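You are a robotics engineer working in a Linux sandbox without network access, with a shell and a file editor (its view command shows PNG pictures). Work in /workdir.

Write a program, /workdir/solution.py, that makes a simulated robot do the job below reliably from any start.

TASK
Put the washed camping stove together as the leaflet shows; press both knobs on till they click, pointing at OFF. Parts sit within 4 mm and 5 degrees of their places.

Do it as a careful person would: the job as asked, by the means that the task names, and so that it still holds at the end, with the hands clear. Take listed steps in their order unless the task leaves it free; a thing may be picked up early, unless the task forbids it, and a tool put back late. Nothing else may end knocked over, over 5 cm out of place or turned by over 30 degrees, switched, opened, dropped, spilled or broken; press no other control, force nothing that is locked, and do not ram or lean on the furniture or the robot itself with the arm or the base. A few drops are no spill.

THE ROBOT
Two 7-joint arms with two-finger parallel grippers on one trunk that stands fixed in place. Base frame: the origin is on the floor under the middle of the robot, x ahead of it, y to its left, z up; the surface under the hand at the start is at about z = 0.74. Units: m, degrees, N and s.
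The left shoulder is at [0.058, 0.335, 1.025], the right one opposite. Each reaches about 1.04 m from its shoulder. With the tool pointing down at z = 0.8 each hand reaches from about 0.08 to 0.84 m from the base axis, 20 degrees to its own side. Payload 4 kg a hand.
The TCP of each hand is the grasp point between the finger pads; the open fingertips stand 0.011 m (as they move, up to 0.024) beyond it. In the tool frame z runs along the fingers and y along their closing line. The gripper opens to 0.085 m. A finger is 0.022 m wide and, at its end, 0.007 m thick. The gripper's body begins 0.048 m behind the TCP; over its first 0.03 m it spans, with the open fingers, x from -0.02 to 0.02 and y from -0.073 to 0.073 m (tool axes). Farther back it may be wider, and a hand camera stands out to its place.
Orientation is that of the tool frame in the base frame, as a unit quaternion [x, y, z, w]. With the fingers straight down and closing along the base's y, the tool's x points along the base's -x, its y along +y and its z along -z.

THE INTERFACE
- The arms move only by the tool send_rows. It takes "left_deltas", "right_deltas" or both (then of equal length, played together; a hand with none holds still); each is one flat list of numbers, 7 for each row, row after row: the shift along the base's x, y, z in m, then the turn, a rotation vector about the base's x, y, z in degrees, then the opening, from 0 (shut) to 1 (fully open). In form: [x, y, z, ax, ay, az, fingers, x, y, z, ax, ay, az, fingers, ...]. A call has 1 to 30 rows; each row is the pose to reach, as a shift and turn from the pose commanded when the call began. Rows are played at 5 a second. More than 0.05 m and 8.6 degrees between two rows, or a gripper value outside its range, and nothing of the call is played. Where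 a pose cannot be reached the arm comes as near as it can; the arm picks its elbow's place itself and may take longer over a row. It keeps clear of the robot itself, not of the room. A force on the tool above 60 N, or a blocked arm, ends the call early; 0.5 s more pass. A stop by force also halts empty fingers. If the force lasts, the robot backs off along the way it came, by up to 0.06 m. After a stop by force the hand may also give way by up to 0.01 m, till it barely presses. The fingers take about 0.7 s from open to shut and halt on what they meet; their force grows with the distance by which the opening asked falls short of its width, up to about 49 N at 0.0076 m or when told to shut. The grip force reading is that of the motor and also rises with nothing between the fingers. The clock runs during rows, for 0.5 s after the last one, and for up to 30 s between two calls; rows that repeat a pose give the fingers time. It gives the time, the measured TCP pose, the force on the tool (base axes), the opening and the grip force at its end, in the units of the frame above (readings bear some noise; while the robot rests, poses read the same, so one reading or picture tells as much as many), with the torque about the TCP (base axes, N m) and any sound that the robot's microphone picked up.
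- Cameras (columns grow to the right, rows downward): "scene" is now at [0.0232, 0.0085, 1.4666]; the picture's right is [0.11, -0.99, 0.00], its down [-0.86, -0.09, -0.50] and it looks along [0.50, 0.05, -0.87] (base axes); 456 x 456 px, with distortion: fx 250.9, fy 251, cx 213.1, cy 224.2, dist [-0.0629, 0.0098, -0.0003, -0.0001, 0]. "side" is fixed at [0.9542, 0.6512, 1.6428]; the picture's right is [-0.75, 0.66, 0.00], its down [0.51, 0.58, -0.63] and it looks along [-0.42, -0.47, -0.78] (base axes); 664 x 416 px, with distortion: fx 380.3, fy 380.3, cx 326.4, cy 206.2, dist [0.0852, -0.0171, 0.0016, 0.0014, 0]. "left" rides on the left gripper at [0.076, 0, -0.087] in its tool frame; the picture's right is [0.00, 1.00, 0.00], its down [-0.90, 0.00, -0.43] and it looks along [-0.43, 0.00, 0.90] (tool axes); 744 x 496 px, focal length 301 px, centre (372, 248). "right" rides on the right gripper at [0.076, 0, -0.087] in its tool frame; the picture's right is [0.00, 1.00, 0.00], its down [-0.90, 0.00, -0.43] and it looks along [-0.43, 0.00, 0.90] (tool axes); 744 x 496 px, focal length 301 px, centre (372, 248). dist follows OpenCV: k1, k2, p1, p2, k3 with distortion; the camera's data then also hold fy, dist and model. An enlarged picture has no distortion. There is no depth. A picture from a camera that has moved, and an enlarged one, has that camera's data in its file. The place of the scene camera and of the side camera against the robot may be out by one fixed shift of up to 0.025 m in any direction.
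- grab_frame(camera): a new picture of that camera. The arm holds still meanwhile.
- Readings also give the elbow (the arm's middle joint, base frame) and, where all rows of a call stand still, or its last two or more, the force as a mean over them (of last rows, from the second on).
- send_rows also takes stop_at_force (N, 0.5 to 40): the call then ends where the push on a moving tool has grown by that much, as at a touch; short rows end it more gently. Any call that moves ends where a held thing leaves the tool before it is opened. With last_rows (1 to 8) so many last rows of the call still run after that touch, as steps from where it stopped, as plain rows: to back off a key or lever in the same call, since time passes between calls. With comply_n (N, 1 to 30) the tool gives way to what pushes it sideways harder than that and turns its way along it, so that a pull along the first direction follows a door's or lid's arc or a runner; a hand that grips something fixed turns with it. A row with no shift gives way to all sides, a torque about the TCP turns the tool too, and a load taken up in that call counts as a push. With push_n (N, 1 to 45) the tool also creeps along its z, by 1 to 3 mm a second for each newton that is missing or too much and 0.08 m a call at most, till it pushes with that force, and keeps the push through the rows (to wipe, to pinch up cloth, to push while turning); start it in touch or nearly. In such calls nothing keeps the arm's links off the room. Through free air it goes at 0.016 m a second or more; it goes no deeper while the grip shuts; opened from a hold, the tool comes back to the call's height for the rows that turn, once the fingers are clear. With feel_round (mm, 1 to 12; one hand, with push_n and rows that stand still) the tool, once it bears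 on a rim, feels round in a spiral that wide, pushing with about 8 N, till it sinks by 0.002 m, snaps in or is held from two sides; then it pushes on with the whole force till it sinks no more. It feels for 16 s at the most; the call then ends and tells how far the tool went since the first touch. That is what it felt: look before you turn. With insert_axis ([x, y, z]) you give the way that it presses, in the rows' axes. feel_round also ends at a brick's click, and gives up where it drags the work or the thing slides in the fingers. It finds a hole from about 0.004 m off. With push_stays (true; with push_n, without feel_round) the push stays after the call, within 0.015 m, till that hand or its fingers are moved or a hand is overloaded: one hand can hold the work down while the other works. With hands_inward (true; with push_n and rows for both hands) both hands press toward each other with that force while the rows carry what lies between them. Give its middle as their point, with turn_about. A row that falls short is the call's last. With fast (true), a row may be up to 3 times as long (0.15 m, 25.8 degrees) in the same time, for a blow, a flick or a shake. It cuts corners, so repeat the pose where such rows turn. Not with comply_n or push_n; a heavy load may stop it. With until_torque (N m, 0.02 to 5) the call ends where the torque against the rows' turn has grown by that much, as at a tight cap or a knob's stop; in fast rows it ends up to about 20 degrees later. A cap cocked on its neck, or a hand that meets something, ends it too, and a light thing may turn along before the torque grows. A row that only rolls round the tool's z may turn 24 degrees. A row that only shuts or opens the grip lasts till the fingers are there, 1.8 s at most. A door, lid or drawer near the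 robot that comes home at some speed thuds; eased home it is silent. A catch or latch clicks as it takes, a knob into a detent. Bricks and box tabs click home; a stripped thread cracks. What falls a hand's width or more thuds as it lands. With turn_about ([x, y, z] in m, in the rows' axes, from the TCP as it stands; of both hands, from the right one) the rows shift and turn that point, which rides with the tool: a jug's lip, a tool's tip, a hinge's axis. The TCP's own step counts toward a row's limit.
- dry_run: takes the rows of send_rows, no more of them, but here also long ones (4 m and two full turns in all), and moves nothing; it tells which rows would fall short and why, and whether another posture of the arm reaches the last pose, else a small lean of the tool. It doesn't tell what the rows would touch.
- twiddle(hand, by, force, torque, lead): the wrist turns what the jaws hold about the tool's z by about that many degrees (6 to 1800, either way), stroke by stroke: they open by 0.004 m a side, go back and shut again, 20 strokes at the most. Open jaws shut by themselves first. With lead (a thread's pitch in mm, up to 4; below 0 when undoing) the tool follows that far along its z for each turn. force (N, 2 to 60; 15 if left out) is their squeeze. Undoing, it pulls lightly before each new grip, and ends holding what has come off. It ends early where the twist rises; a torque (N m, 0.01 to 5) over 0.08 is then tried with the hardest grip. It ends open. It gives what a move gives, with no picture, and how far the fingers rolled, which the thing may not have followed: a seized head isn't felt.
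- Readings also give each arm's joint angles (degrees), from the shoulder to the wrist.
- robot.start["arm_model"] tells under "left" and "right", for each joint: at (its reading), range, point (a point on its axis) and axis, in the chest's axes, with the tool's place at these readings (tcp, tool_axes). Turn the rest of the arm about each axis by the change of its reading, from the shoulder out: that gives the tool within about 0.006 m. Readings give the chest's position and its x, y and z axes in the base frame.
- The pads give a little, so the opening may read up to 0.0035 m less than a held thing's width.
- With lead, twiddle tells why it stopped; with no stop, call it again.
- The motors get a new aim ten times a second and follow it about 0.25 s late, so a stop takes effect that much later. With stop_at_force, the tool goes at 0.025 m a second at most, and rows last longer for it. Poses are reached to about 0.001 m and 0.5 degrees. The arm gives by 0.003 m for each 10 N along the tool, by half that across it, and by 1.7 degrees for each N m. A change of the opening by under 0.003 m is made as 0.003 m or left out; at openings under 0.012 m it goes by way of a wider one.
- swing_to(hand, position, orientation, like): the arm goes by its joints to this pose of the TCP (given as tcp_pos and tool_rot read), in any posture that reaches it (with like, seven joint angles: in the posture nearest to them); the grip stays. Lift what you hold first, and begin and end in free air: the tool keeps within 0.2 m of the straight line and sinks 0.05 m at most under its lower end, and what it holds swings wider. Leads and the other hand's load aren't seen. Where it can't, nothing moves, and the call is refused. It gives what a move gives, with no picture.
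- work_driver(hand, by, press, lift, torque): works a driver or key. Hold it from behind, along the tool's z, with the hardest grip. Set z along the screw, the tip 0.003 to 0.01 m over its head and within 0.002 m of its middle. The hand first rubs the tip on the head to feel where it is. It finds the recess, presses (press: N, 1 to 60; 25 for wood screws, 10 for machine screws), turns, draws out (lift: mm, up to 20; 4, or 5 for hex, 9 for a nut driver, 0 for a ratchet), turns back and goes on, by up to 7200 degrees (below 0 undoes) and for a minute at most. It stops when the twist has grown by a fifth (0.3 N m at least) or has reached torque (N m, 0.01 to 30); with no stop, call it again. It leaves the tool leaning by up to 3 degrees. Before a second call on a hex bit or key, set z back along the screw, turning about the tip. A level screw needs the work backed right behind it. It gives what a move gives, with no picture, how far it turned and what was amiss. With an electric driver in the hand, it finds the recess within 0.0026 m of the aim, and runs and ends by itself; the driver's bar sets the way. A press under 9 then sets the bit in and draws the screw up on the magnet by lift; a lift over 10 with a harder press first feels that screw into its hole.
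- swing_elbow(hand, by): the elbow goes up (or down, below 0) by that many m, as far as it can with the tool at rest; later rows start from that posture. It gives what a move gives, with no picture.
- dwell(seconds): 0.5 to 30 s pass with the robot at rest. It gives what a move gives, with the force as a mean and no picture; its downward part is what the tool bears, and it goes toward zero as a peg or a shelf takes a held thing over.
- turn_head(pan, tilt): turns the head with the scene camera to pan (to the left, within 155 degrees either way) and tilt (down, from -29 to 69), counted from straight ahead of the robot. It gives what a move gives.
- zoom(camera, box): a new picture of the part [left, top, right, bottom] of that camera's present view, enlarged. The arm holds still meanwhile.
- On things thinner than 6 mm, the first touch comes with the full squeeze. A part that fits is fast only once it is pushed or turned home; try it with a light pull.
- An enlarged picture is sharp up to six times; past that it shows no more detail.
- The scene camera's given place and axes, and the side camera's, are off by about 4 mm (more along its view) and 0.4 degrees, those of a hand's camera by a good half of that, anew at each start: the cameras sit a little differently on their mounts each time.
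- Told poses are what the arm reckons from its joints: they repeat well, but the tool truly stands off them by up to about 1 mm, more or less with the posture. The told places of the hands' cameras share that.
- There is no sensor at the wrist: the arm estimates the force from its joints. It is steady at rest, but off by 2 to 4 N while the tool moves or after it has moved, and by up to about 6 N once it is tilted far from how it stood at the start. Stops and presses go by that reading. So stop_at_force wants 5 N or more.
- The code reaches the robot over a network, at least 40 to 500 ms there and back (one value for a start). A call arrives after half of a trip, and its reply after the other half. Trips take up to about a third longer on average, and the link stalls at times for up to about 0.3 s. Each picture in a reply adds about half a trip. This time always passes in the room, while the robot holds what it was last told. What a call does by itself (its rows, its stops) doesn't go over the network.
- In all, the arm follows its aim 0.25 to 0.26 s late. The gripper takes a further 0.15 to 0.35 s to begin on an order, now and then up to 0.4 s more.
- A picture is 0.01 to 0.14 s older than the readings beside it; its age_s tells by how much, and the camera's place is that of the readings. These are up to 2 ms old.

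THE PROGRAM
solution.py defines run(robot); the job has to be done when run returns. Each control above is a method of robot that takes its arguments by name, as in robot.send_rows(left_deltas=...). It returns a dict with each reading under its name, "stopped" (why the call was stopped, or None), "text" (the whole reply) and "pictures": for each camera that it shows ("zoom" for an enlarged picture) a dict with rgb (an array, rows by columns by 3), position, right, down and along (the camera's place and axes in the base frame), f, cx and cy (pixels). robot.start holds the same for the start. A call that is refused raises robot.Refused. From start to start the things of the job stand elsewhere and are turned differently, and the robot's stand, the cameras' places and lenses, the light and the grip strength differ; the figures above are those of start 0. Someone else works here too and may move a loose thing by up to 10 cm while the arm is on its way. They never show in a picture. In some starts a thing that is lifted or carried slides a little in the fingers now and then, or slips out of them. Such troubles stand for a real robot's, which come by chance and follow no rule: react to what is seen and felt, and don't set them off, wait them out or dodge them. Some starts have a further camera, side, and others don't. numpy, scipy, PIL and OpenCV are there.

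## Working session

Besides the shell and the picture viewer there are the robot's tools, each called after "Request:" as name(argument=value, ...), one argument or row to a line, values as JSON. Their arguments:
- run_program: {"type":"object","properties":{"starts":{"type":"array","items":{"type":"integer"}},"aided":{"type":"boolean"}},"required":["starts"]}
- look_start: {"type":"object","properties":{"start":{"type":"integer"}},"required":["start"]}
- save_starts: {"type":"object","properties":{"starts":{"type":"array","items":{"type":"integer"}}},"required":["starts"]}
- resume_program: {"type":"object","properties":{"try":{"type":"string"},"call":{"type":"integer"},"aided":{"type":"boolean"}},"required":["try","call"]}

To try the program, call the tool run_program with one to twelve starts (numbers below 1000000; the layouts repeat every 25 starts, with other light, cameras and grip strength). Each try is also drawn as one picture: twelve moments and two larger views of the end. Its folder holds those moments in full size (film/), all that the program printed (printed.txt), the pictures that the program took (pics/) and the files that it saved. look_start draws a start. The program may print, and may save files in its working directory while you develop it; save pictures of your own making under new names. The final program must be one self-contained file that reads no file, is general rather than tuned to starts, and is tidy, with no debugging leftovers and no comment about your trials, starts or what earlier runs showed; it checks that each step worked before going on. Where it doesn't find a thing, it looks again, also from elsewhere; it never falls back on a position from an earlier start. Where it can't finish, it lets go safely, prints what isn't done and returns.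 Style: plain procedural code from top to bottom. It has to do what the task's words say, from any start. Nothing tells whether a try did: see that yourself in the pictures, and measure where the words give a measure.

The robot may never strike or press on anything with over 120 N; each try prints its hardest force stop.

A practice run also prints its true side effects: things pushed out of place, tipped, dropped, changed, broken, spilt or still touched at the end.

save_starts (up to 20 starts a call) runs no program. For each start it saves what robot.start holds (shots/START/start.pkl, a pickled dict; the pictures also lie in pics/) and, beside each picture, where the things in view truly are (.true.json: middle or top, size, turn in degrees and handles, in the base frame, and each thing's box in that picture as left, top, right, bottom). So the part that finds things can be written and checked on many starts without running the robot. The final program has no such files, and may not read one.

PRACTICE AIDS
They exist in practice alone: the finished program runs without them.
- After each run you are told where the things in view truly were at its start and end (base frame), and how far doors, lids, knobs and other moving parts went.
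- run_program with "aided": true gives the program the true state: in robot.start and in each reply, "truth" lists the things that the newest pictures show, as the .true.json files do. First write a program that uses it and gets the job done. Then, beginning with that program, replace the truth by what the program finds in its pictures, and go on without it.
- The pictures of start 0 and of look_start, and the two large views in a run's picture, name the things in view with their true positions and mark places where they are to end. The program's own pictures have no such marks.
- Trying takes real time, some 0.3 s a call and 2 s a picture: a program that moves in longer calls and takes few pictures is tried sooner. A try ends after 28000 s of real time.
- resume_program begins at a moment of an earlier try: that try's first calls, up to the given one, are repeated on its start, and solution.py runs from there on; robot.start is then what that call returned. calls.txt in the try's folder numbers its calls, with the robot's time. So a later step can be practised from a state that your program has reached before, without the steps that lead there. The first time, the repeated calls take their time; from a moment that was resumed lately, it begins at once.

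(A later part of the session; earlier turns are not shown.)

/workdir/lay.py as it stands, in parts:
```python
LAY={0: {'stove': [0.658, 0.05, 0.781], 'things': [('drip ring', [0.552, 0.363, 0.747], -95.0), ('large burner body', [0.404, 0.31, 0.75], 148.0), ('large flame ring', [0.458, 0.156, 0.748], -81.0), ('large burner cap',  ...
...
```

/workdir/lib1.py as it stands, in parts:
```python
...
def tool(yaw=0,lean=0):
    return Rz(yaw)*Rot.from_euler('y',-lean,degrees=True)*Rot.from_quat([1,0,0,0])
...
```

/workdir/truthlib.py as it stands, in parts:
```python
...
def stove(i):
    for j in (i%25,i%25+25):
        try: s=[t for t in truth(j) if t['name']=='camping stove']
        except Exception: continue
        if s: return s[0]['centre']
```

View /workdir/m.png

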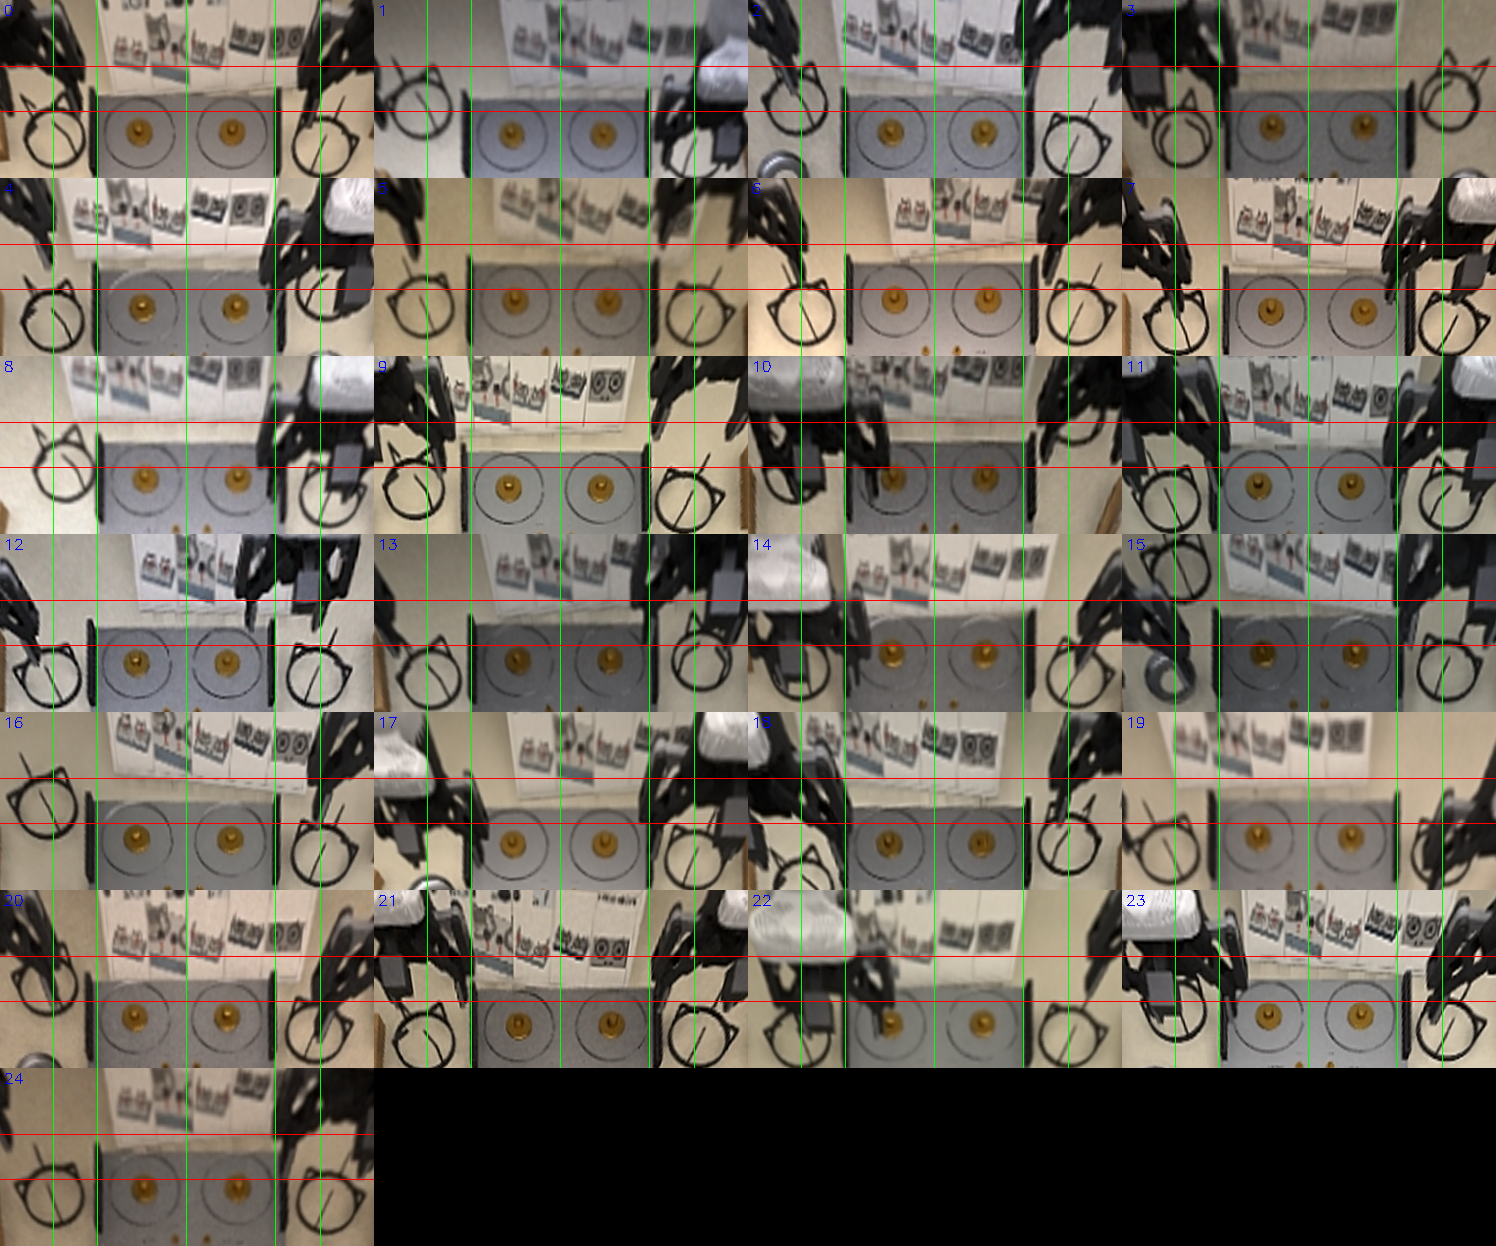

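```bash
cd /workdir && python3 -c "
import pickle
s=pickle.load(open('shots/0/start.pkl','rb'))
m=s['arm_model']
for h in m: print(h,{k:v for k,v in m[h].items()})
print(s['pictures']['left'].keys())
import numpy as np
for i in range(40):
    s=pickle.load(open(f'shots/{i}/start.pkl','rb')); print(i,s['left_tcp_pos'],s['right_tcp_pos'],s['left_joint angles'][6],s['right_joint angles'][6],s['pictures']['left']['f'],s['pictures']['right']['f'],s['pictures']['left']['rgb'].shape,s['chest position'])
" | cut -c1-1200; cat runs/009_start0/pics/$(ls runs/009_start0/pics | grep json | sed -n 10p); ls runs/009_start0/pics | head -20
```

```text
left {'at': [-18.01, 26.61, -47.6, 85.0, 19.75, 77.1, 148.7], 'range': [[-175.0, 175.0], [-126.0, 126.0], [-175.0, 175.0], [2.0, 145.0], [-175.0, 175.0], [-117.0, 117.0], [-175.0, 175.0]], 'point': [[0.06, 0.33, -0.1284], [0.0583, 0.3351, 0.0], [0.146, 0.3703, 0.1881], [0.2329, 0.394, 0.3783], [0.4044, 0.284, 0.334], [0.4929, 0.2307, 0.3103], [0.4927, 0.2303, 0.1429]], 'axis': [[0.0, 0.0, -1.0], [-0.3091, 0.951, 0.0], [0.4259, 0.1384, 0.8941], [0.4195, 0.8454, -0.3307], [0.8357, -0.5019, -0.2229], [0.5146, 0.8574, -0.0015], [-0.0004, -0.0015, -1.0]], 'slides': [False, False, False, False, False, False, False], 'tcp': [0.4926, 0.2301, 0.0008], 'tool_axes': [[-1.0, -0.0058, 0.0004], [-0.0058, 1.0, -0.0015], [-0.0004, -0.0015, -1.0]]}
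right {'at': [-9.44, 18.77, -46.87, 85.31, 13.74, 81.74, 142.19], 'range': [[-175.0, 175.0], [-126.0, 126.0], [-175.0, 175.0], [2.0, 145.0], [-175.0, 175.0], [-117.0, 117.0], [-175.0, 175.0]], 'point': [[0.06, -0.33, -0.1284], [0.0591, -0.3353, 0.0], [0.1249, -0.3527, 0.1992], [0.188, -0.3588, 0.3999], [0.3473, -0.2271, 0.3718], [0.43, -0.1627, 0.3568], [0.4301, -0.1624, 0.1893]], 'axis': [[0.0, 0.0, 1.0], [0.164, 0.9865, 0.0], [-0.3174, 0.0528, -0.9468], [-0.5696, 0.7877, 0.2348], [-0.7816, -0.6074, 0.1419], [-0.6137, 0.7895, -0.0004], [-0.0016, -0.0008, 1.0]], 'slides': [False, False, False, False, False, False, False], 'tcp': [0.4304, -0.1623, 0.0473], 'tool_axes': [[-1.0, -0.0009, -0.0016], [-0.0009, 1.0, 0.0008], [0.0016, 0.0008, -1.0]]}
dict_keys(['position', 'right', 'down', 'along', 'f', 'cx', 'cy', 'age_s', 'rgb'])
0 [0.4926, 0.2301, 1.0256] [0.4304, -0.1623, 1.0721] 148.7 142.2 300.9 300.9 (496, 744, 3) [-0.0002, 0.0, 1.0247]
1 [0.503, 0.3288, 1.0868] [0.5271, -0.1327, 1.0054] -157.2 142.7 300.9 300.9 (496, 744, 3) [-0.0001, -0.0001, 1.0248]
2 [0.4917, 0.2297, 1.0588] [0.4361, -0.145, 1.111] 150.7 145.0 300.9 300.9 (496, 744, 3) [-0.0001, 0.0001, 1.0249]
3 [0.4475, 0.1066, 1.0843] [0.4883, -0.3865, 1.0811] 143.3 -146.9 300.9 300.9 (496, 744, 3) [-0.0001, 0.0, 1.0248]
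4 [0.4942, 0.2254, 1.0673] [0.4351, -0.1489, 1.0672] 154.5 143.4 300.9 300.9 (496, 744, 3) [-0.0001, 0.0001, 1.0246]
5 [0.4216, 0.1838, 1.0949] [0.4982, -0.2162, 1.0379] 153.4 144.2 300.9 300.9 (496, 744, 3) [-0.0001, 0.0, 1.0246]
6 [0.488, 0.2386, 1.0339] [0.4294, -0.1655, 1.0964] 160.6 143.7 300.9 300.9 (496, 744, 3) [0.0001, 0.0001, 1.0247]
7 [0.432, 0.1583, 1.0717] [0.4988, -0.2161, 1.021] 145.7 140.6 300.9 300.9 (496, 744, 3) [0.0001, 0.0, 1.0247]
8 [0.5075, 0.3684, 1.0471] [0.4456, -0.115, 1.0598] -162.4 139.7 300.9 300.9 (496, 744, 3) [0.0001, 0.0, 1.0248]
9 [0.4431, 0.1232, 1.0699] [0.4883, -0.2398, 1.0725] 142.0 143.0 300.9 300.9 (496, 744, 3) [-0.0, -0.0, 1.0246]
10 [0.4478, 0.1044, 1.0526] [0.4993, -0.2156, 1.0507] 139.1 146.5 300.9 300.9 (496, 744, 3) [-0.0, 0.0001, 1.0247]
11 [0.4354, 0.148, 1.0963] [0.4319, -0.1583, 1.0854] 147.5 142.9 300.9 300.9 (496, 744, 3) [-0.0002, 0.0001, 1.0249]
12 [0.4633, 0.2837, 1.0333] [0.5315, -0.1119, 1.0127] 146.8 141.5 300.9 300.9 (496, 744, 3) [0.0001, 0.0001, 1.0248]
13 [0.4885, 0.3427, 1.0526] [0.4539, -0.0767, 1.0943] -154.2 141.9 300.9 300.9 (496, 744, 3) [0.0, -0.0, 1.0248]
14 [0.451, 0.0887, 1.0336] [0.4549, -0.2974, 1.0578] 139.0 139.3 300.9 300.9 (496, 744, 3) [0.0001, -0.0001, 1.0249]
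15 [0.4602, 0.2891, 1.0242] [0.4486, -0.1027, 1.0855] 126.0 142.0 300.9 300.9 (496, 744, 3) [0.0, -0.0, 1.0249]
16 [0.5175, 0.3538, 1.0185] [0.4263, -0.1719, 1.0948] -158.1 144.8 300.9 300.9 (496, 744, 3) [-0.0001, 0.0001, 1.0248]
17 [0.5041, 0.2022, 1.0024] [0.441, -0.1302, 1.084] 146.2 142.8 300.9 300.9 (496, 744, 3) [0.0001, -0.0, 1.0249]
18 [0.4176, 0.1924, 1.0902] [0.5151, -0.1738, 1.0447] 154.4 143.9 300.9 300.9 (496, 744, 3) [-0.0001, -0.0001, 1.0248]
19 [0.5308, 0.3303, 1.0198] [0.4247, -0.1767, 1.0663] -155.1 140.8 300.9 300.9 (496, 744, 3) [-0.0001, -0.0001, 1.0248]
20 [0.5007, 0.2117, 1.0446] [0.4071, -0.2142, 1.0911] 154.6 140.6 300.9 300.9 (496, 744, 3) [-0.0, 0.0, 1.0246]
21 [0.5202, 0.157, 1.0153] [0.5003, -0.2126, 1.0259] 143.4 139.2 300.9 300.9 (496, 744, 3) [0.0, 0.0, 1.0249]
22 [0.4505, 0.0924, 1.0359] [0.471, -0.2716, 1.0691] 137.8 139.4 300.9 300.9 (496, 744, 3) [-0.0, 0.0001, 1.0248]
23 [0.442, 0.1262, 1.0585] [0.4065, -0.215, 1.0944] 137.3 140.8 300.9 300.9 (496, 744, 3) [0.0001, 0.0003, 1.0247]
24 [0.4708, 0.2718, 1.0736] [0.432, -0.1576, 1.0761] 150.5 143.3 300.9 300.9 (496, 744, 3) [0.0001, -0.0, 1.0248]
25 [0.498, 0.2181, 1.0406] [0.442, -0.1256, 1.0578] 139.6 139.9 300.9 300.9 (496, 744, 3) [-0.0, -0.0001, 1.025]
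26 [0.4494, 0.3058, 1.0378] [0.455, -0.0651, 1.087] 147.6 141.1 300.9 300.9 (496, 744, 3) [-0.0, 0.0, 1.0248]
27 [0.4097, 0.2066, 1.095] [0.4022, -0.2228, 1.096] 132.2 142.3 300.9 300.9 (496, 744, 3) [-0.0001, -0.0, 1.0251]
28 [0.4503, 0.093, 1.0946] [0.433, -0.3287, 1.0513] 141.4 138.2 300.9 300.9 (496, 744, 3) [0.0, -0.0001, 1.0248]
29 [0.4692, 0.2749, 1.0137] [0.4206, -0.1858, 1.0837] 161.8 141.1 300.9 300.9 (496, 744, 3) [-0.0002, 0.0, 1.0248]
30 [0.4407, 0.1301, 1.0597] [0.4171, -0.1937, 1.0934] 138.2 147.4 300.9 300.9 (496, 744, 3) [0.0001, -0.0001, 1.0246]
31 [0.4373, 0.1422, 1.0476] [0.5016, -0.2102, 1.0348] 146.5 139.4 300.9 300.9 (496, 744, 3) [0.0001, 0.0001, 1.0249]
32 [0.4211, 0.1844, 1.1049] [0.4596, -0.2908, 1.0587] 150.1 139.5 300.9 300.9 (496, 744, 3) [0.0002, -0.0, 1.0249]
33 [0.4282, 0.335, 1.0807] [0.4389, -0.1357, 1.0917] 135.8 143.9 300.9 300.9 (496, 744, 3) [-0.0001, -0.0001, 1.0248]
34 [0.4509, 0.0893, 1.0841] [0.509, -0.3664, 1.0071] 141.3 -154.1 300.9 300.9 (496, 744, 3) [0.0002, -0.0001, 1.0248]
35 [0.4288, 0.1657, 1.11] [0.5004, -0.2128, 1.0604] 147.1 145.9 300.9 300.9 (496, 744, 3) [-0.0, 0.0001, 1.0248]
36 [0.4944, 0.226, 1.0171] [0.4999, -0.2126, 1.0273] 144.5 142.4 300.9 300.9 (496, 744, 3) [-0.0001, 0.0001, 1.0247]
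37 [0.4849, 0.2461, 1.0068] [0.444, -0.121, 1.1114] 149.5 142.0 300.9 300.9 (496, 744, 3) [0.0002, 0.0002, 1.0249]
38 [0.4416, 0.4348, 1.0378] [0.376, -0.014, 1.0597] -146.4 134.3 300.9 300.9 (496, 744, 3) [-0.0, -0.0001, 1.0249]
39 [0.4481, 0.1017, 1.1019] [0.4873, -0.2408, 1.0372] 142.3 142.9 300.9 300.9 (496, 744, 3) [-0.0001, 0.0, 1.0249]
{"position": [0.743, -0.0727, 0.9522], "right": [0.4215, -0.9068, 0.0032], "down": [-0.8816, -0.4089, 0.2356], "along": [-0.2123, -0.1022, -0.9718], "f": 300.9, "cx": 372.0, "cy": 248.0, "age_s": 0.048}000_left.json
000_left.png
000_right.json
000_right.png
000_scene.json
000_scene.png
000_side.json
000_side.png
015_left.json
015_left.png
019_left.json
019_left.png
022_left.json
022_left.png
026_left.json
026_left.png
038_right.json
038_right.png
042_right.json
042_right.png
```

```bash
mkdir -p /workdir/src && cd /workdir/src && cat > a_head.py <<'EOF'
"""Put the camping stove together in the leaflet's order.

Lengths are in millimetres and angles in degrees.  Poses are 4 x 4 matrices in the base frame; a part's own frame has
its origin in the middle of its underside.  The stove's frame lies on the deck, midway between the two jets.
"""
from types import SimpleNamespace as Record

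import cv2
import numpy as np
from scipy.optimize import least_squares
from scipy.spatial.transform import Rotation

HANDS = ("left", "right")
SIDE = {"left": 1, "right": -1}
SHOULDER = {hand: np.array([60.0, 330.0 * SIDE[hand], 1025.0]) for hand in HANDS}
UPPER_ARM, FOREARM, WRIST_TO_TCP = 421.0, 314.0, 309.5
FULL_OPENING = 85.0
CAMERA_PLACE = np.array([76.0, 0.0, -87.0])
CAMERA_AXES = np.array([[0, 1, 0], [-0.903, 0, -0.43], [-0.43, 0, 0.903]]).T
CAMERA_FOCUS, CAMERA_SIZE = 301.0, (744, 496)
USUAL_TABLE_HEIGHT = 740.0
DECK_HEIGHT = 58.0
JET_Y, SPINDLE_X, SPINDLE_Y, CHANNEL_X, CHANNEL_Y = 95.0, -103.7, 32.0, -9.5, 187.0

world = Record()


class Trouble(Exception):
    """A step did not work out; the message tells how."""


# ---------------------------------------------------------------- geometry

def sin(angle):
    return np.sin(np.radians(angle))


def cos(angle):
    return np.cos(np.radians(angle))


def wrap(angle, period=360):
    return (angle + period / 2) % period - period / 2


def shift(x=0.0, y=0.0, z=0.0):
    pose = np.eye(4)
    pose[:3, 3] = x, y, z
    return pose


def turn(axis, angle):
    pose = np.eye(4)
    pose[:3, :3] = Rotation.from_euler(axis, angle, degrees=True).as_matrix()
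    return pose


def frame(position, yaw=0.0):
    return shift(*position) @ turn("z", yaw)


def apply(pose, points):
    """Points (n x 3) moved by one pose or by each of many."""
    return points @ np.swapaxes(pose[..., :3, :3], -1, -2) + pose[..., None, :3, 3]


def place_of(pose):
    return pose[..., :3, 3]


def yaw_of(pose):
    return np.degrees(np.arctan2(pose[..., 1, 0], pose[..., 0, 0]))


def tilt_of(pose):
    return np.degrees(np.arccos(np.clip(pose[2, 2], -1, 1)))


def gap_between(a, b):
    """Level distance of two poses."""
    return np.linalg.norm(place_of(a)[:2] - place_of(b)[:2])


def stance(lean, roll=0.0):
    """The tool pointing down with its camera ahead, the fingers leaning forward."""
    return turn("x", roll) @ turn("y", -lean) @ turn("x", 180)


def heading_of(tool):
    return np.degrees(np.arctan2(tool[..., 0, 1], -tool[..., 1, 1]))


def bearing(hand, position):
    offset = position - SHOULDER[hand]
    return np.degrees(np.arctan2(offset[..., 1], offset[..., 0]))


def tip_length(opening):
    """How far the fingertips stand beyond the TCP."""
    return np.sqrt(57.5 ** 2 - (opening / 2 - 5.65) ** 2) - 33.0


EOF
cat > c_motion.py <<'EOF'
# ---------------------------------------------------------------- moving

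def tool_pose(hand):
    pose = shift(*np.multiply(world.reading[hand + "_tcp_pos"], 1000))
    pose[:3, :3] = Rotation.from_quat(world.reading[hand + "_tool_rot"]).as_matrix()
    return pose


def grip_width(hand):
    return world.reading[hand + "_grip_width"] * 1000


def push_on(hand):
    return world.reading[hand + "_force"][2]


def play(paths, **options):
    """Send the rows that lead each hand through its list of poses."""
    for hand, poses in paths.items():
        start, numbers = tool_pose(hand), []
        for pose in poses:
            rotation = Rotation.from_matrix(pose[:3, :3] @ start[:3, :3].T).as_rotvec(degrees=True)
            numbers += [*(place_of(pose) - place_of(start)) / 1000, *rotation, world.opening[hand] / FULL_OPENING]
        options[hand + "_deltas"] = [float(number) for number in numbers]
    world.reading = world.robot.send_rows(**options)
    return world.reading["stopped"]


def way_to(hand, goals, pace):
    """Poses from here through the goals, one for each row; the wrist turns the way that its last joint allows."""
    start, poses = tool_pose(hand), []
    sense = world.wrist_sense[hand]
    likely = bearing(hand, place_of(start)) + sense * world.reading[hand + "_joint angles"][6]
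    first = likely + wrap(heading_of(start) - likely)
    for goal in goals:
        ahead = bearing(hand, place_of(goal) - WRIST_TO_TCP * goal[:3, 2])
        last = ahead + wrap(heading_of(goal) - ahead)
        own = (turn("z", -first) @ start)[:3, :3]
        change = Rotation.from_matrix((turn("z", -last) @ goal)[:3, :3] @ own.T).as_rotvec(degrees=True)
        step = place_of(goal) - place_of(start)
        count = max(np.linalg.norm(step) / pace, np.hypot(np.linalg.norm(change), last - first) / 6.5)
        count = int(np.ceil(1.2 * count - 0.2)) if count > 1 else 1
        for t in np.arange(1, count + 1) / count:
            t -= 0.2 * np.sin(2 * np.pi * t) / (2 * np.pi)
            pose = frame(place_of(start) + t * step, first + t * (last - first))
            pose[:3, :3] = pose[:3, :3] @ Rotation.from_rotvec(t * change, degrees=True).as_matrix() @ own
            poses.append(pose)
        start, first = goal, last
    return poses + poses[-1:]


def travel(goals, pace=38.0):
    """Take the hands through their goals in free air."""
    ways = {hand: way_to(hand, goals[hand], pace) for hand in goals}
    for first in range(0, max(len(way) for way in ways.values()), 24):
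        parts = {hand: way[first:first + 24] or way[-1:] for hand, way in ways.items()}
        length = max(len(part) for part in parts.values())
        stopped = play({hand: part + part[-1:] * (length - len(part)) for hand, part in parts.items()})
        if stopped:
            raise Trouble(stopped)
        for hand, part in parts.items():
            if np.linalg.norm(place_of(tool_pose(hand)) - place_of(part[-1])) > 8:
                raise Trouble(f"the {hand} arm fell short of its goal")


def move(hand, *goals, pace=38.0):
    travel({hand: goals}, pace)


def settle(hand, goal, within):
    """Go the last bit to the goal."""
    for _ in range(3):
        if gap_between(tool_pose(hand), goal) < within:
            return
        move(hand, goal)


def feel_down(hand, depth, force, pace=4.0):
    """Sink by so much, or till something is met; tells whether it was."""
    start = tool_pose(hand)
    count = int(np.clip(np.ceil(depth / pace), 1, 30))
    poses = [shift(z=-depth * (row + 1) / count) @ start for row in range(count)]
    return bool(play({hand: poses}, stop_at_force=force))


def set_grip(hand, opening):
    world.opening[hand] = min(opening, FULL_OPENING)
    play({hand: [tool_pose(hand)] * 3})


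def cruising_height():
    """The height at which fingertips and carried parts clear everything on the table."""
    return world.table + (132 if any(part.done and part.kind.height > 50 for part in world.parts) else 105)


def raised(pose, low_point, height):
    """The pose moved straight up or down till the given height of its lowest point has become the other."""
    return shift(z=height - low_point) @ pose


def rise(hand, below=30.0):
    """Straight up, till what hangs so far below the TCP is at cruising height."""
    pose = tool_pose(hand)
    missing = cruising_height() + below - pose[2, 3]
    if missing < 1:
        return
    # After a push the arm's aim lies lower than the hand, so the first try may end short.
    for _ in range(2):
        goal = raised(pose, 0, missing)
        if goal[2, 3] - tool_pose(hand)[2, 3] > 2:
            stopped = play({hand: way_to(hand, [goal], 25.0)})
            if stopped:
                raise Trouble(stopped)


def cross_to(hand, goal, pace=38.0):
    """Over the table to the goal, passing in front of the leaflet."""
    start, goals = tool_pose(hand), []
    limit = world.stove[0, 3] + 20
    if abs(start[1, 3] - goal[1, 3]) > 60:
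        if start[0, 3] > limit + 30:
            goals.append(shift(x=limit - start[0, 3]) @ start)
        if goal[0, 3] > limit + 30:
            goals.append(shift(x=limit - goal[0, 3]) @ goal)
    move(hand, *goals, goal, pace=pace)


def rest_pose(hand):
    return frame((330, 560 * SIDE[hand], 1050), 35 * SIDE[hand]) @ stance(0)


def park(hand):
    if gap_between(tool_pose(hand), rest_pose(hand)) > 20:
        rise(hand, 60)
        cross_to(hand, rest_pose(hand))


def make_room_for(hand):
    park("left" if hand == "right" else "right")


EOF
cat > e_plan.py <<'EOF'
# ---------------------------------------------------------------- choosing a grasp

def gripper_points(opening):
    """Points on the outside of the hand, in the tool frame."""
    half, tip = opening / 2, tip_length(opening)
    layers = [(tip, 11, half + 7.5), (tip - 7, 11, half + 10), (tip - 12, 11, half + 14), (tip - 24, 11, half + 14),
              (tip - 36, 15, half + 18), (tip - 46, 19, half + 36), (-45, 20, max(half + 36, 55)),
              (-70, 20, 66 + half / 4), (-97, 20, 66 + half / 4), (-125, 39, 39), (-190, 46, 46), (-260, 46, 46)]
    points = [(x * a, y * side, z) for z, x, y in layers for a in (-1, 0, 1) for side in (-1, 1)]
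    points += [(x, half * side, tip) for x in (-11, 11) for side in (-1, 1)]
    points += [(x, y, z) for x, z in ((66, -95), (103, -100), (103, -128), (-57, -96), (-57, -136)) for y in (-19, 19)]
    points += [(90, y, z) for z in (-150, -195) for y in (-46, 0, 46)]
    return np.array(points, float)


def obstacles(handled, spot):
    """Upright boxes with round corners, as (pose, half length, half width, corner radius, top).

    The handled part is left out, and so is all that it is meant to sit on at the given spot.
    """
    deck = world.stove[2, 3]
    boxes = [(world.stove @ shift(-23), 106, 195, 0, deck)]
    for side in (1, -1):
        boxes += [(world.stove @ shift(CHANNEL_X, CHANNEL_Y * side), 82, 7, 0, deck + 24),
                  (world.stove @ shift(0, JET_Y * side), 0, 0, 10, deck + 18),
                  (world.stove @ shift(SPINDLE_X, SPINDLE_Y * side), 0, 0, 3, deck + 14)]
    boxes[1:] = [box for box in boxes[1:] if gap_between(box[0], spot) > 6]
    for part in world.parts:
        if part is not handled and part.pose is not None and gap_between(part.pose, spot) > 6:
            top = part.pose[2, 3] + part.kind.height
            if part.kind is SHIELD:
                boxes.append((part.pose, 75, 5, 0, top))
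            else:
                boxes.append((part.pose, 0, 0, part.kind.radius, top))
    boxes += [(stand, 84, 18, 0, world.table + 30) for stand in world.stands]
    # The leaflet leans back somewhere behind the stove, but not where a part stands.
    edges = {1: 330.0, -1: 330.0}
    for part in world.parts:
        if part.pose is not None:
            x, y, _ = place_of(np.linalg.inv(world.stove) @ part.pose)
            if x + part.kind.radius > 190:
                side = 1 if y > 0 else -1
                edges[side] = min(edges[side], abs(y) - part.kind.radius - 10)
    for step in range(8):
        middle = world.stove @ shift(240 + 17 * step, (edges[1] - edges[-1]) / 2)
        boxes.append((middle, 100, (edges[1] + edges[-1]) / 2, 0, world.table + 35 * (step + 1)))
    return boxes


def crowding(tools, opening, boxes):
    """A cost for each tool pose that grows as the hand comes close to anything."""
    points = apply(tools, gripper_points(opening))
    cost = np.zeros(len(tools))
    for pose, length, width, radius, top in boxes:
        flat = np.abs((points[..., :2] - pose[:2, 3]) @ turn("z", yaw_of(pose))[:2, :2]) - (length, width)
        beside = np.linalg.norm(np.maximum(flat, 0), axis=-1) - radius
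        room = np.maximum(beside, 2.5 * (points[..., 2] - top)).min(axis=1)
        cost += np.where(room < 1, np.inf, (np.maximum(10 - room, 0) / 3) ** 2)
    return cost


def strain(hand, tools):
    """A cost for each tool pose that grows toward the limits of the arm."""
    wrist = place_of(tools) - WRIST_TO_TCP * tools[:, :3, 2]
    offset = wrist - SHOULDER[hand]
    span = np.linalg.norm(offset, axis=1)
    ahead = bearing(hand, wrist)
    twist = np.abs(wrap(heading_of(tools) - ahead))
    knee = np.arccos(np.clip((FOREARM ** 2 + span ** 2 - UPPER_ARM ** 2) / (2 * FOREARM * span), -1, 1))
    slope = np.arcsin(offset[:, 2] / span) - knee
    forearm = np.c_[np.cos(slope) * cos(ahead), np.cos(slope) * sin(ahead), np.sin(slope)]
    bend = np.degrees(np.arccos(np.clip(np.sum(forearm * tools[:, :3, 2], axis=1), -1, 1)))
    across = np.maximum(-SIDE[hand] * ahead - 30, 0)
    cost = (twist / 80) ** 2 + (np.maximum(span - 670, 0) / 25) ** 2 + (across / 20) ** 2
    return np.where((span < 718) & (span > 310) & (twist < 140) & (bend < 105), cost, np.inf)


def grasp_of(kind, hold, lean):
    """The tool's pose in the frame of the part that it holds."""
    x, y, z, roll = hold
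    return shift(x, y, z) @ stance(lean, roll) @ shift(8 * sin(lean), 0, -tip_length(kind.width))


def plan(part, goal):
    """The cheapest way to take the part and put it down at the goal, or None."""
    kind, best = part.kind, None
    angles = np.arange(0, 360, 10)
    spins = np.array([turn("z", angle) for angle in angles])
    fitting = ((angles[:, None] - angles) % kind.symmetry == 0) & (angles[:, None] % kind.grip_step == 0)
    ends = [frame(place_of(pose), yaw_of(pose)) for pose in (part.pose, goal)]
    nearby = [[box for box in obstacles(part, end) if gap_between(box[0], end) < 450] for end in ends]
    for hold in kind.holds:
        for lean in range(0, 46, 5):
            if best and lean / 8 > best.cost:
                break
            grasp = grasp_of(kind, hold, lean)
            tools = [end @ spins @ grasp for end in ends]
            tight = [crowding(tools[i], kind.width + 2 * gap, nearby[i]) for i, gap in enumerate((kind.gap, 4))]
            for hand in HANDS:
                costs = [tight[i] + np.maximum(strain(hand, tools[i]), strain(hand, raised(
                    tools[i], ends[i][2, 3], cruising_height()))) for i in (0, 1)]
                total = np.where(fitting, costs[0][:, None] + costs[1], np.inf) + lean / 8 + (lean / 25) ** 4
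                take, put = np.unravel_index(np.argmin(total), total.shape)
                if total[take, put] < (best.cost if best else np.inf):
                    best = Record(cost=total[take, put], hand=hand, lean=lean, grasp=grasp,
                                  take=yaw_of(ends[0]) + angles[take], put=yaw_of(ends[1]) + angles[put])
    return best


EOF
cat > b_kinds.py <<'EOF'
def make_kind(name, radius, height, width, holds, seat, entry, gap=6, symmetry=10, grip_step=10, back=55):
    return Record(**locals())


DRIP = make_kind("drip ring", 57, 14, 4, [(0, 55, 7, -9), (0, -55, 7, 9)], 0, 14, gap=5, back=0)
BODIES = [make_kind(size + " burner body", r, 20, 2 * r, [(0, 0, 6, 0)], 5, 13) for size, r in (("large", 28), ("small", 20))]
FLAMES = [make_kind(size + " flame ring", r, 16, 2 * r, [(0, 0, 6.5, 0)], 19, 6) for size, r in (("large", 29), ("small", 21))]
CAPS = [make_kind(size + " burner cap", r, 15, 2 * r, [(0, 0, 6, 0)], 29, 6) for size, r in (("large", 30), ("small", 22))]
PAN = make_kind("pan support", 68.5, 56, 4.5, [(-50, 0, 38, 0)], 0, 15, gap=8, symmetry=90, grip_step=90, back=0)
KNOB = make_kind("knob", 18, 21, 31.5, [(0, 0, 6, 0)], 3, 11, symmetry=360, back=35)
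SHIELD = make_kind("wind shield", 75, 85, 3, [(0, 0, 63, 0)], 0, 24, gap=8, symmetry=180, grip_step=180, back=0)

EOF
cat > ../plantest.py <<'EOF'
import time,sys
exec(''.join(open('/workdir/src/'+f).read() for f in ('a_head.py','b_kinds.py','c_motion.py','e_plan.py')))
from lay import LAY
NAME={'stove knob':'knob'}
KINDS=[DRIP,*BODIES,*FLAMES,*CAPS,PAN,KNOB,SHIELD]
def setup(L):
    world.table=740.; s=np.array(L['stove'])*1000; world.stove=frame((s[0]+16,s[1],798)); world.parts=[]; world.stands=[]
    for n,c,y in L['things']:
        k=[k for k in KINDS if k.name==NAME.get(n,n)][0]
        y=y+(45 if k is PAN else 90)
        world.parts.append(Record(kind=k,pose=frame((c[0]*1000,c[1]*1000,744 if k is SHIELD else 740),y),done=False))
        if k is SHIELD: world.stands.append(world.parts[-1].pose)
def seat(k,side):
    x,y={id(KNOB):(SPINDLE_X,SPINDLE_Y),id(SHIELD):(CHANNEL_X,CHANNEL_Y)}.get(id(k),(0,JET_Y))
    return world.stove@frame((x,y*side,k.seat),45 if k is PAN else 0)
STEPS=[(k,s) for pair in ([DRIP]*2,BODIES,FLAMES,CAPS,[PAN]*2,[KNOB]*2,[SHIELD]*2) for k,s in zip(pair,(1,-1))]
if __name__=='__main__':
  t=time.time()
  for i,L in LAY.items():
    setup(L); out=[]
    for k,s in STEPS:
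        p=max((p for p in world.parts if p.kind is k and not p.done),key=lambda p:p.pose[1,3]*s)
        b=plan(p,seat(k,s))
        out.append('%s%d:%d/%d:%.0f'%(b.hand[0],b.lean,wrap(b.take),wrap(b.put),b.cost) if b else 'NONE')
        p.pose=seat(k,s); p.done=True
    print(i,' '.join(out))
  print(time.time()-t)
EOF
cd .. && python3 plantest.py
```

```text
0 l0:-5/-30:0 r0:17/50:0 l0:-2/-20:0 r5:26/20:1 l0:-21/-20:0 r5:46/20:1 l0:22/-20:0 r5:-12/20:1 l0:-41/-45:0 r0:-25/45:0 l0:36/0:1 l15:-32/20:3 l10:8/0:2 r20:-22/0:3
1 l0:-9/-60:0 r5:3/-40:2 l10:-27/-10:2 l20:-50/-20:4 l10:-14/-10:2 l20:-34/-20:3 l10:32/-10:2 r20:-10/30:4 l25:35/-45:6 r20:-25/45:3 l10:-17/80:4 l0:12/-70:1 l15:0/0:2 r20:7/0:3
2 l0:-12/-30:0 r0:19/30:0 l0:19/-20:2 r0:24/20:0 l0:-25/-20:0 r0:41/20:1 l0:21/-20:0 r0:-28/20:0 l10:36/-45:2 r0:-25/45:0 r15:173/-40:7 r0:17/-10:0 l0:23/0:0 r0:-12/0:0
3 l0:-1/30:0 r0:2/30:0 l15:-30/-30:2 r5:1/10:1 r15:44/30:2 r5:7/10:1 l15:4/-30:2 r5:-29/10:1 l10:-32/-45:1 r20:30/45:4 r0:-97/50:3 r30:-34/50:9 l10:24/0:2 r20:8/0:4
4 l0:-17/-30:0 r0:36/30:0 l0:-18/-20:0 r0:15/20:0 l0:-30/-20:0 r0:29/20:0 l0:20/-20:0 r0:-9/20:0 l0:41/-45:0 r5:42/45:1 r0:48/20:0 r0:90/-30:1 l0:-1/0:0 r5:-20/0:1
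5 l0:31/-30:0 r0:16/30:0 l0:-15/-30:0 r0:-28/20:0 l0:-25/-30:0 r0:26/20:0 l0:18/-30:0 r5:-19/20:1 l0:24/-45:0 r0:-25/45:0 r0:119/0:2 r0:36/-20:0 l0:0/0:0 r0:2/0:0
6 l0:-31/-30:0 r0:24/30:0 l0:-16/-20:0 r0:-15/20:0 l0:-30/-20:0 r0:20/20:0 l0:13/-20:0 r0:-13/20:0 l0:25/-45:0 r0:-25/45:0 l0:-86/30:1 r0:14/0:0 l0:-3/0:0 r15:13/0:2
7 l0:-9/-60:0 r0:12/20:0 l5:-18/-30:1 r0:0/10:0 r5:40/30:1 r0:12/10:0 l5:6/-30:1 r0:-24/10:0 l0:25/-45:0 r0:-25/45:0 l0:-131/40:3 r0:-15/110:1 l5:0/0:1 r10:20/0:2
8 l0:-13/-40:0 r0:15/70:0 l5:-7/-20:1 r10:-16/20:2 l5:-24/-20:1 r10:22/20:2 l5:24/-20:1 r10:24/20:2 l15:-45/-45:3 r5:-24/45:1 l0:-15/0:0 r0:121/-60:3 l5:-9/0:1 r10:0/0:1
9 l0:-31/-60:0 r0:3/20:0 l5:-40/-30:1 r0:13/10:0 r5:49/30:1 r0:15/10:0 l5:9/-30:1 r0:-19/10:0 l0:-52/-45:0 r0:-25/45:0 l0:-131/40:3 r0:13/110:1 l5:-3/0:1 r10:0/0:2
10 l0:-17/-70:0 r0:8/40:0 l10:7/-20:2 r5:-24/20:1 l10:-26/-20:2 r5:21/20:1 l10:21/-20:2 r5:-26/20:1 l10:40/-45:3 r35:31/45:10 l0:-144/20:3 r0:93/-40:1 l10:0/0:1 r5:-21/0:1
11 l0:-15/-50:0 r0:21/50:0 l10:-30/-20:1 r10:14/20:1 l10:-26/-20:1 r10:32/20:1 l10:18/-20:1 r10:-9/20:1 l0:25/-45:1 r5:-44/45:1 l0:-43/-110:1 r0:85/-30:1 l10:15/0:1 r20:3/0:4
12 l0:-15/-30:0 r0:27/50:0 l0:-7/-20:0 r5:57/20:1 l0:-14/-20:1 r5:34/20:1 l0:30/-20:0 r5:-8/20:1 l0:25/-45:0 r0:-25/45:0 l0:-47/10:0 l0:-108/0:1 l5:-1/0:1 r5:1/0:1
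13 l0:11/-30:0 r0:24/80:1 l5:2/-10:1 r15:1/30:2 l5:-8/-10:1 r15:29/30:2 l5:29/-10:1 r15:24/30:2 l0:41/-45:0 r10:32/45:2 l0:-37/0:0 l0:3/-60:0 l10:6/0:2 r10:11/0:2
14 l0:-1/30:0 r0:10/30:0 l15:-30/-30:2 r5:24/10:1 r15:11/30:2 r5:-9/10:1 l15:1/-30:2 r5:-16/10:1 l10:25/-45:2 r0:-34/45:0 r0:-29/70:1 r0:-13/110:1 l20:8/0:4 r5:-2/0:1
15 l0:-40/-30:0 r0:1/-30:0 l5:5/-10:1 r15:3/30:2 l5:-11/-10:1 r15:38/30:2 l5:24/-10:1 r15:17/30:2 NONE r10:-25/45:2 l15:21/-30:2 l0:-6/-40:0 l5:10/0:1 r10:-3/0:2
16 l0:-25/-30:0 r0:22/50:0 l0:13/-20:0 r5:16/20:1 l0:-16/-20:0 r5:31/20:1 l20:16/-20:3 r5:-11/20:1 l10:28/-45:2 r0:-25/45:0 l0:2/-110:1 l0:-13/-50:0 l0:-1/0:0 r10:-22/0:2
17 l0:17/30:0 r0:20/70:0 l5:-16/-20:1 r10:3/20:2 l5:-22/-20:1 r10:20/20:2 l5:22/-20:1 r25:-9/20:4 l25:39/-45:5 r5:-25/45:1 l0:33/-110:2 r0:129/-50:3 l5:-27/0:1 r10:0/0:1
18 l0:-7/-40:0 r0:23/70:0 l5:-11/-20:1 r10:-4/20:2 l5:-18/-20:1 r10:19/20:2 l5:26/-20:1 r10:-10/20:2 l0:-40/-45:0 r10:-37/45:2 l0:-25/0:0 r0:50/110:1 l10:2/0:1 r10:-3/0:1
19 l0:12/40:0 r0:21/100:1 l15:-31/-10:2 r20:8/20:3 l15:-18/-10:2 r20:27/20:3 l15:19/-10:2 r20:-4/20:3 l10:28/-45:2 r15:-25/45:2 l0:-79/20:1 l5:-37/-20:1 l15:3/0:2 r15:-13/0:3
20 l0:-24/-50:0 r0:1/50:0 l10:-2/-20:1 r10:8/20:1 l10:-17/-20:1 r10:18/20:1 l10:16/-20:1 r10:-16/20:1 l20:31/-45:4 r5:-25/45:1 l0:-157/-10:4 r0:45/110:1 l5:-16/0:1 r20:0/0:3
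21 l0:-23/-50:0 r0:4/30:0 l5:12/-20:1 r0:18/20:0 l5:-31/-20:1 r0:11/20:0 l15:8/-20:2 r0:-24/20:0 l0:-50/-45:0 r0:-25/45:0 r0:20/50:0 r5:-25/10:1 l0:-3/0:0 r10:-18/0:1
22 l0:-29/-50:0 r0:6/30:0 l5:-22/-20:1 r0:25/20:0 l5:-35/-20:1 r0:26/20:0 l5:7/-20:1 r0:-33/20:0 l0:25/-45:0 r0:-25/45:0 r0:18/50:0 r0:-41/110:2 l0:-15/0:0 r5:-13/0:1
23 l0:-16/-50:0 r0:7/30:0 l5:-24/-20:1 r0:7/20:0 l5:-44/-20:1 r0:20/20:0 l5:21/-20:1 r0:-24/20:0 l0:25/-45:0 r0:-25/45:0 l0:-109/30:2 r0:112/-50:2 l0:4/0:0 r10:-6/0:1
24 l0:-9/-30:0 r0:12/30:0 l0:-23/-20:0 r0:10/20:0 l0:-58/-20:2 r0:39/20:0 l0:18/-20:0 r0:-26/20:0 l0:19/-45:0 r0:-25/45:0 l0:-3/0:0 r0:166/10:4 l0:6/0:0 r0:-9/0:0
5.010427951812744
```

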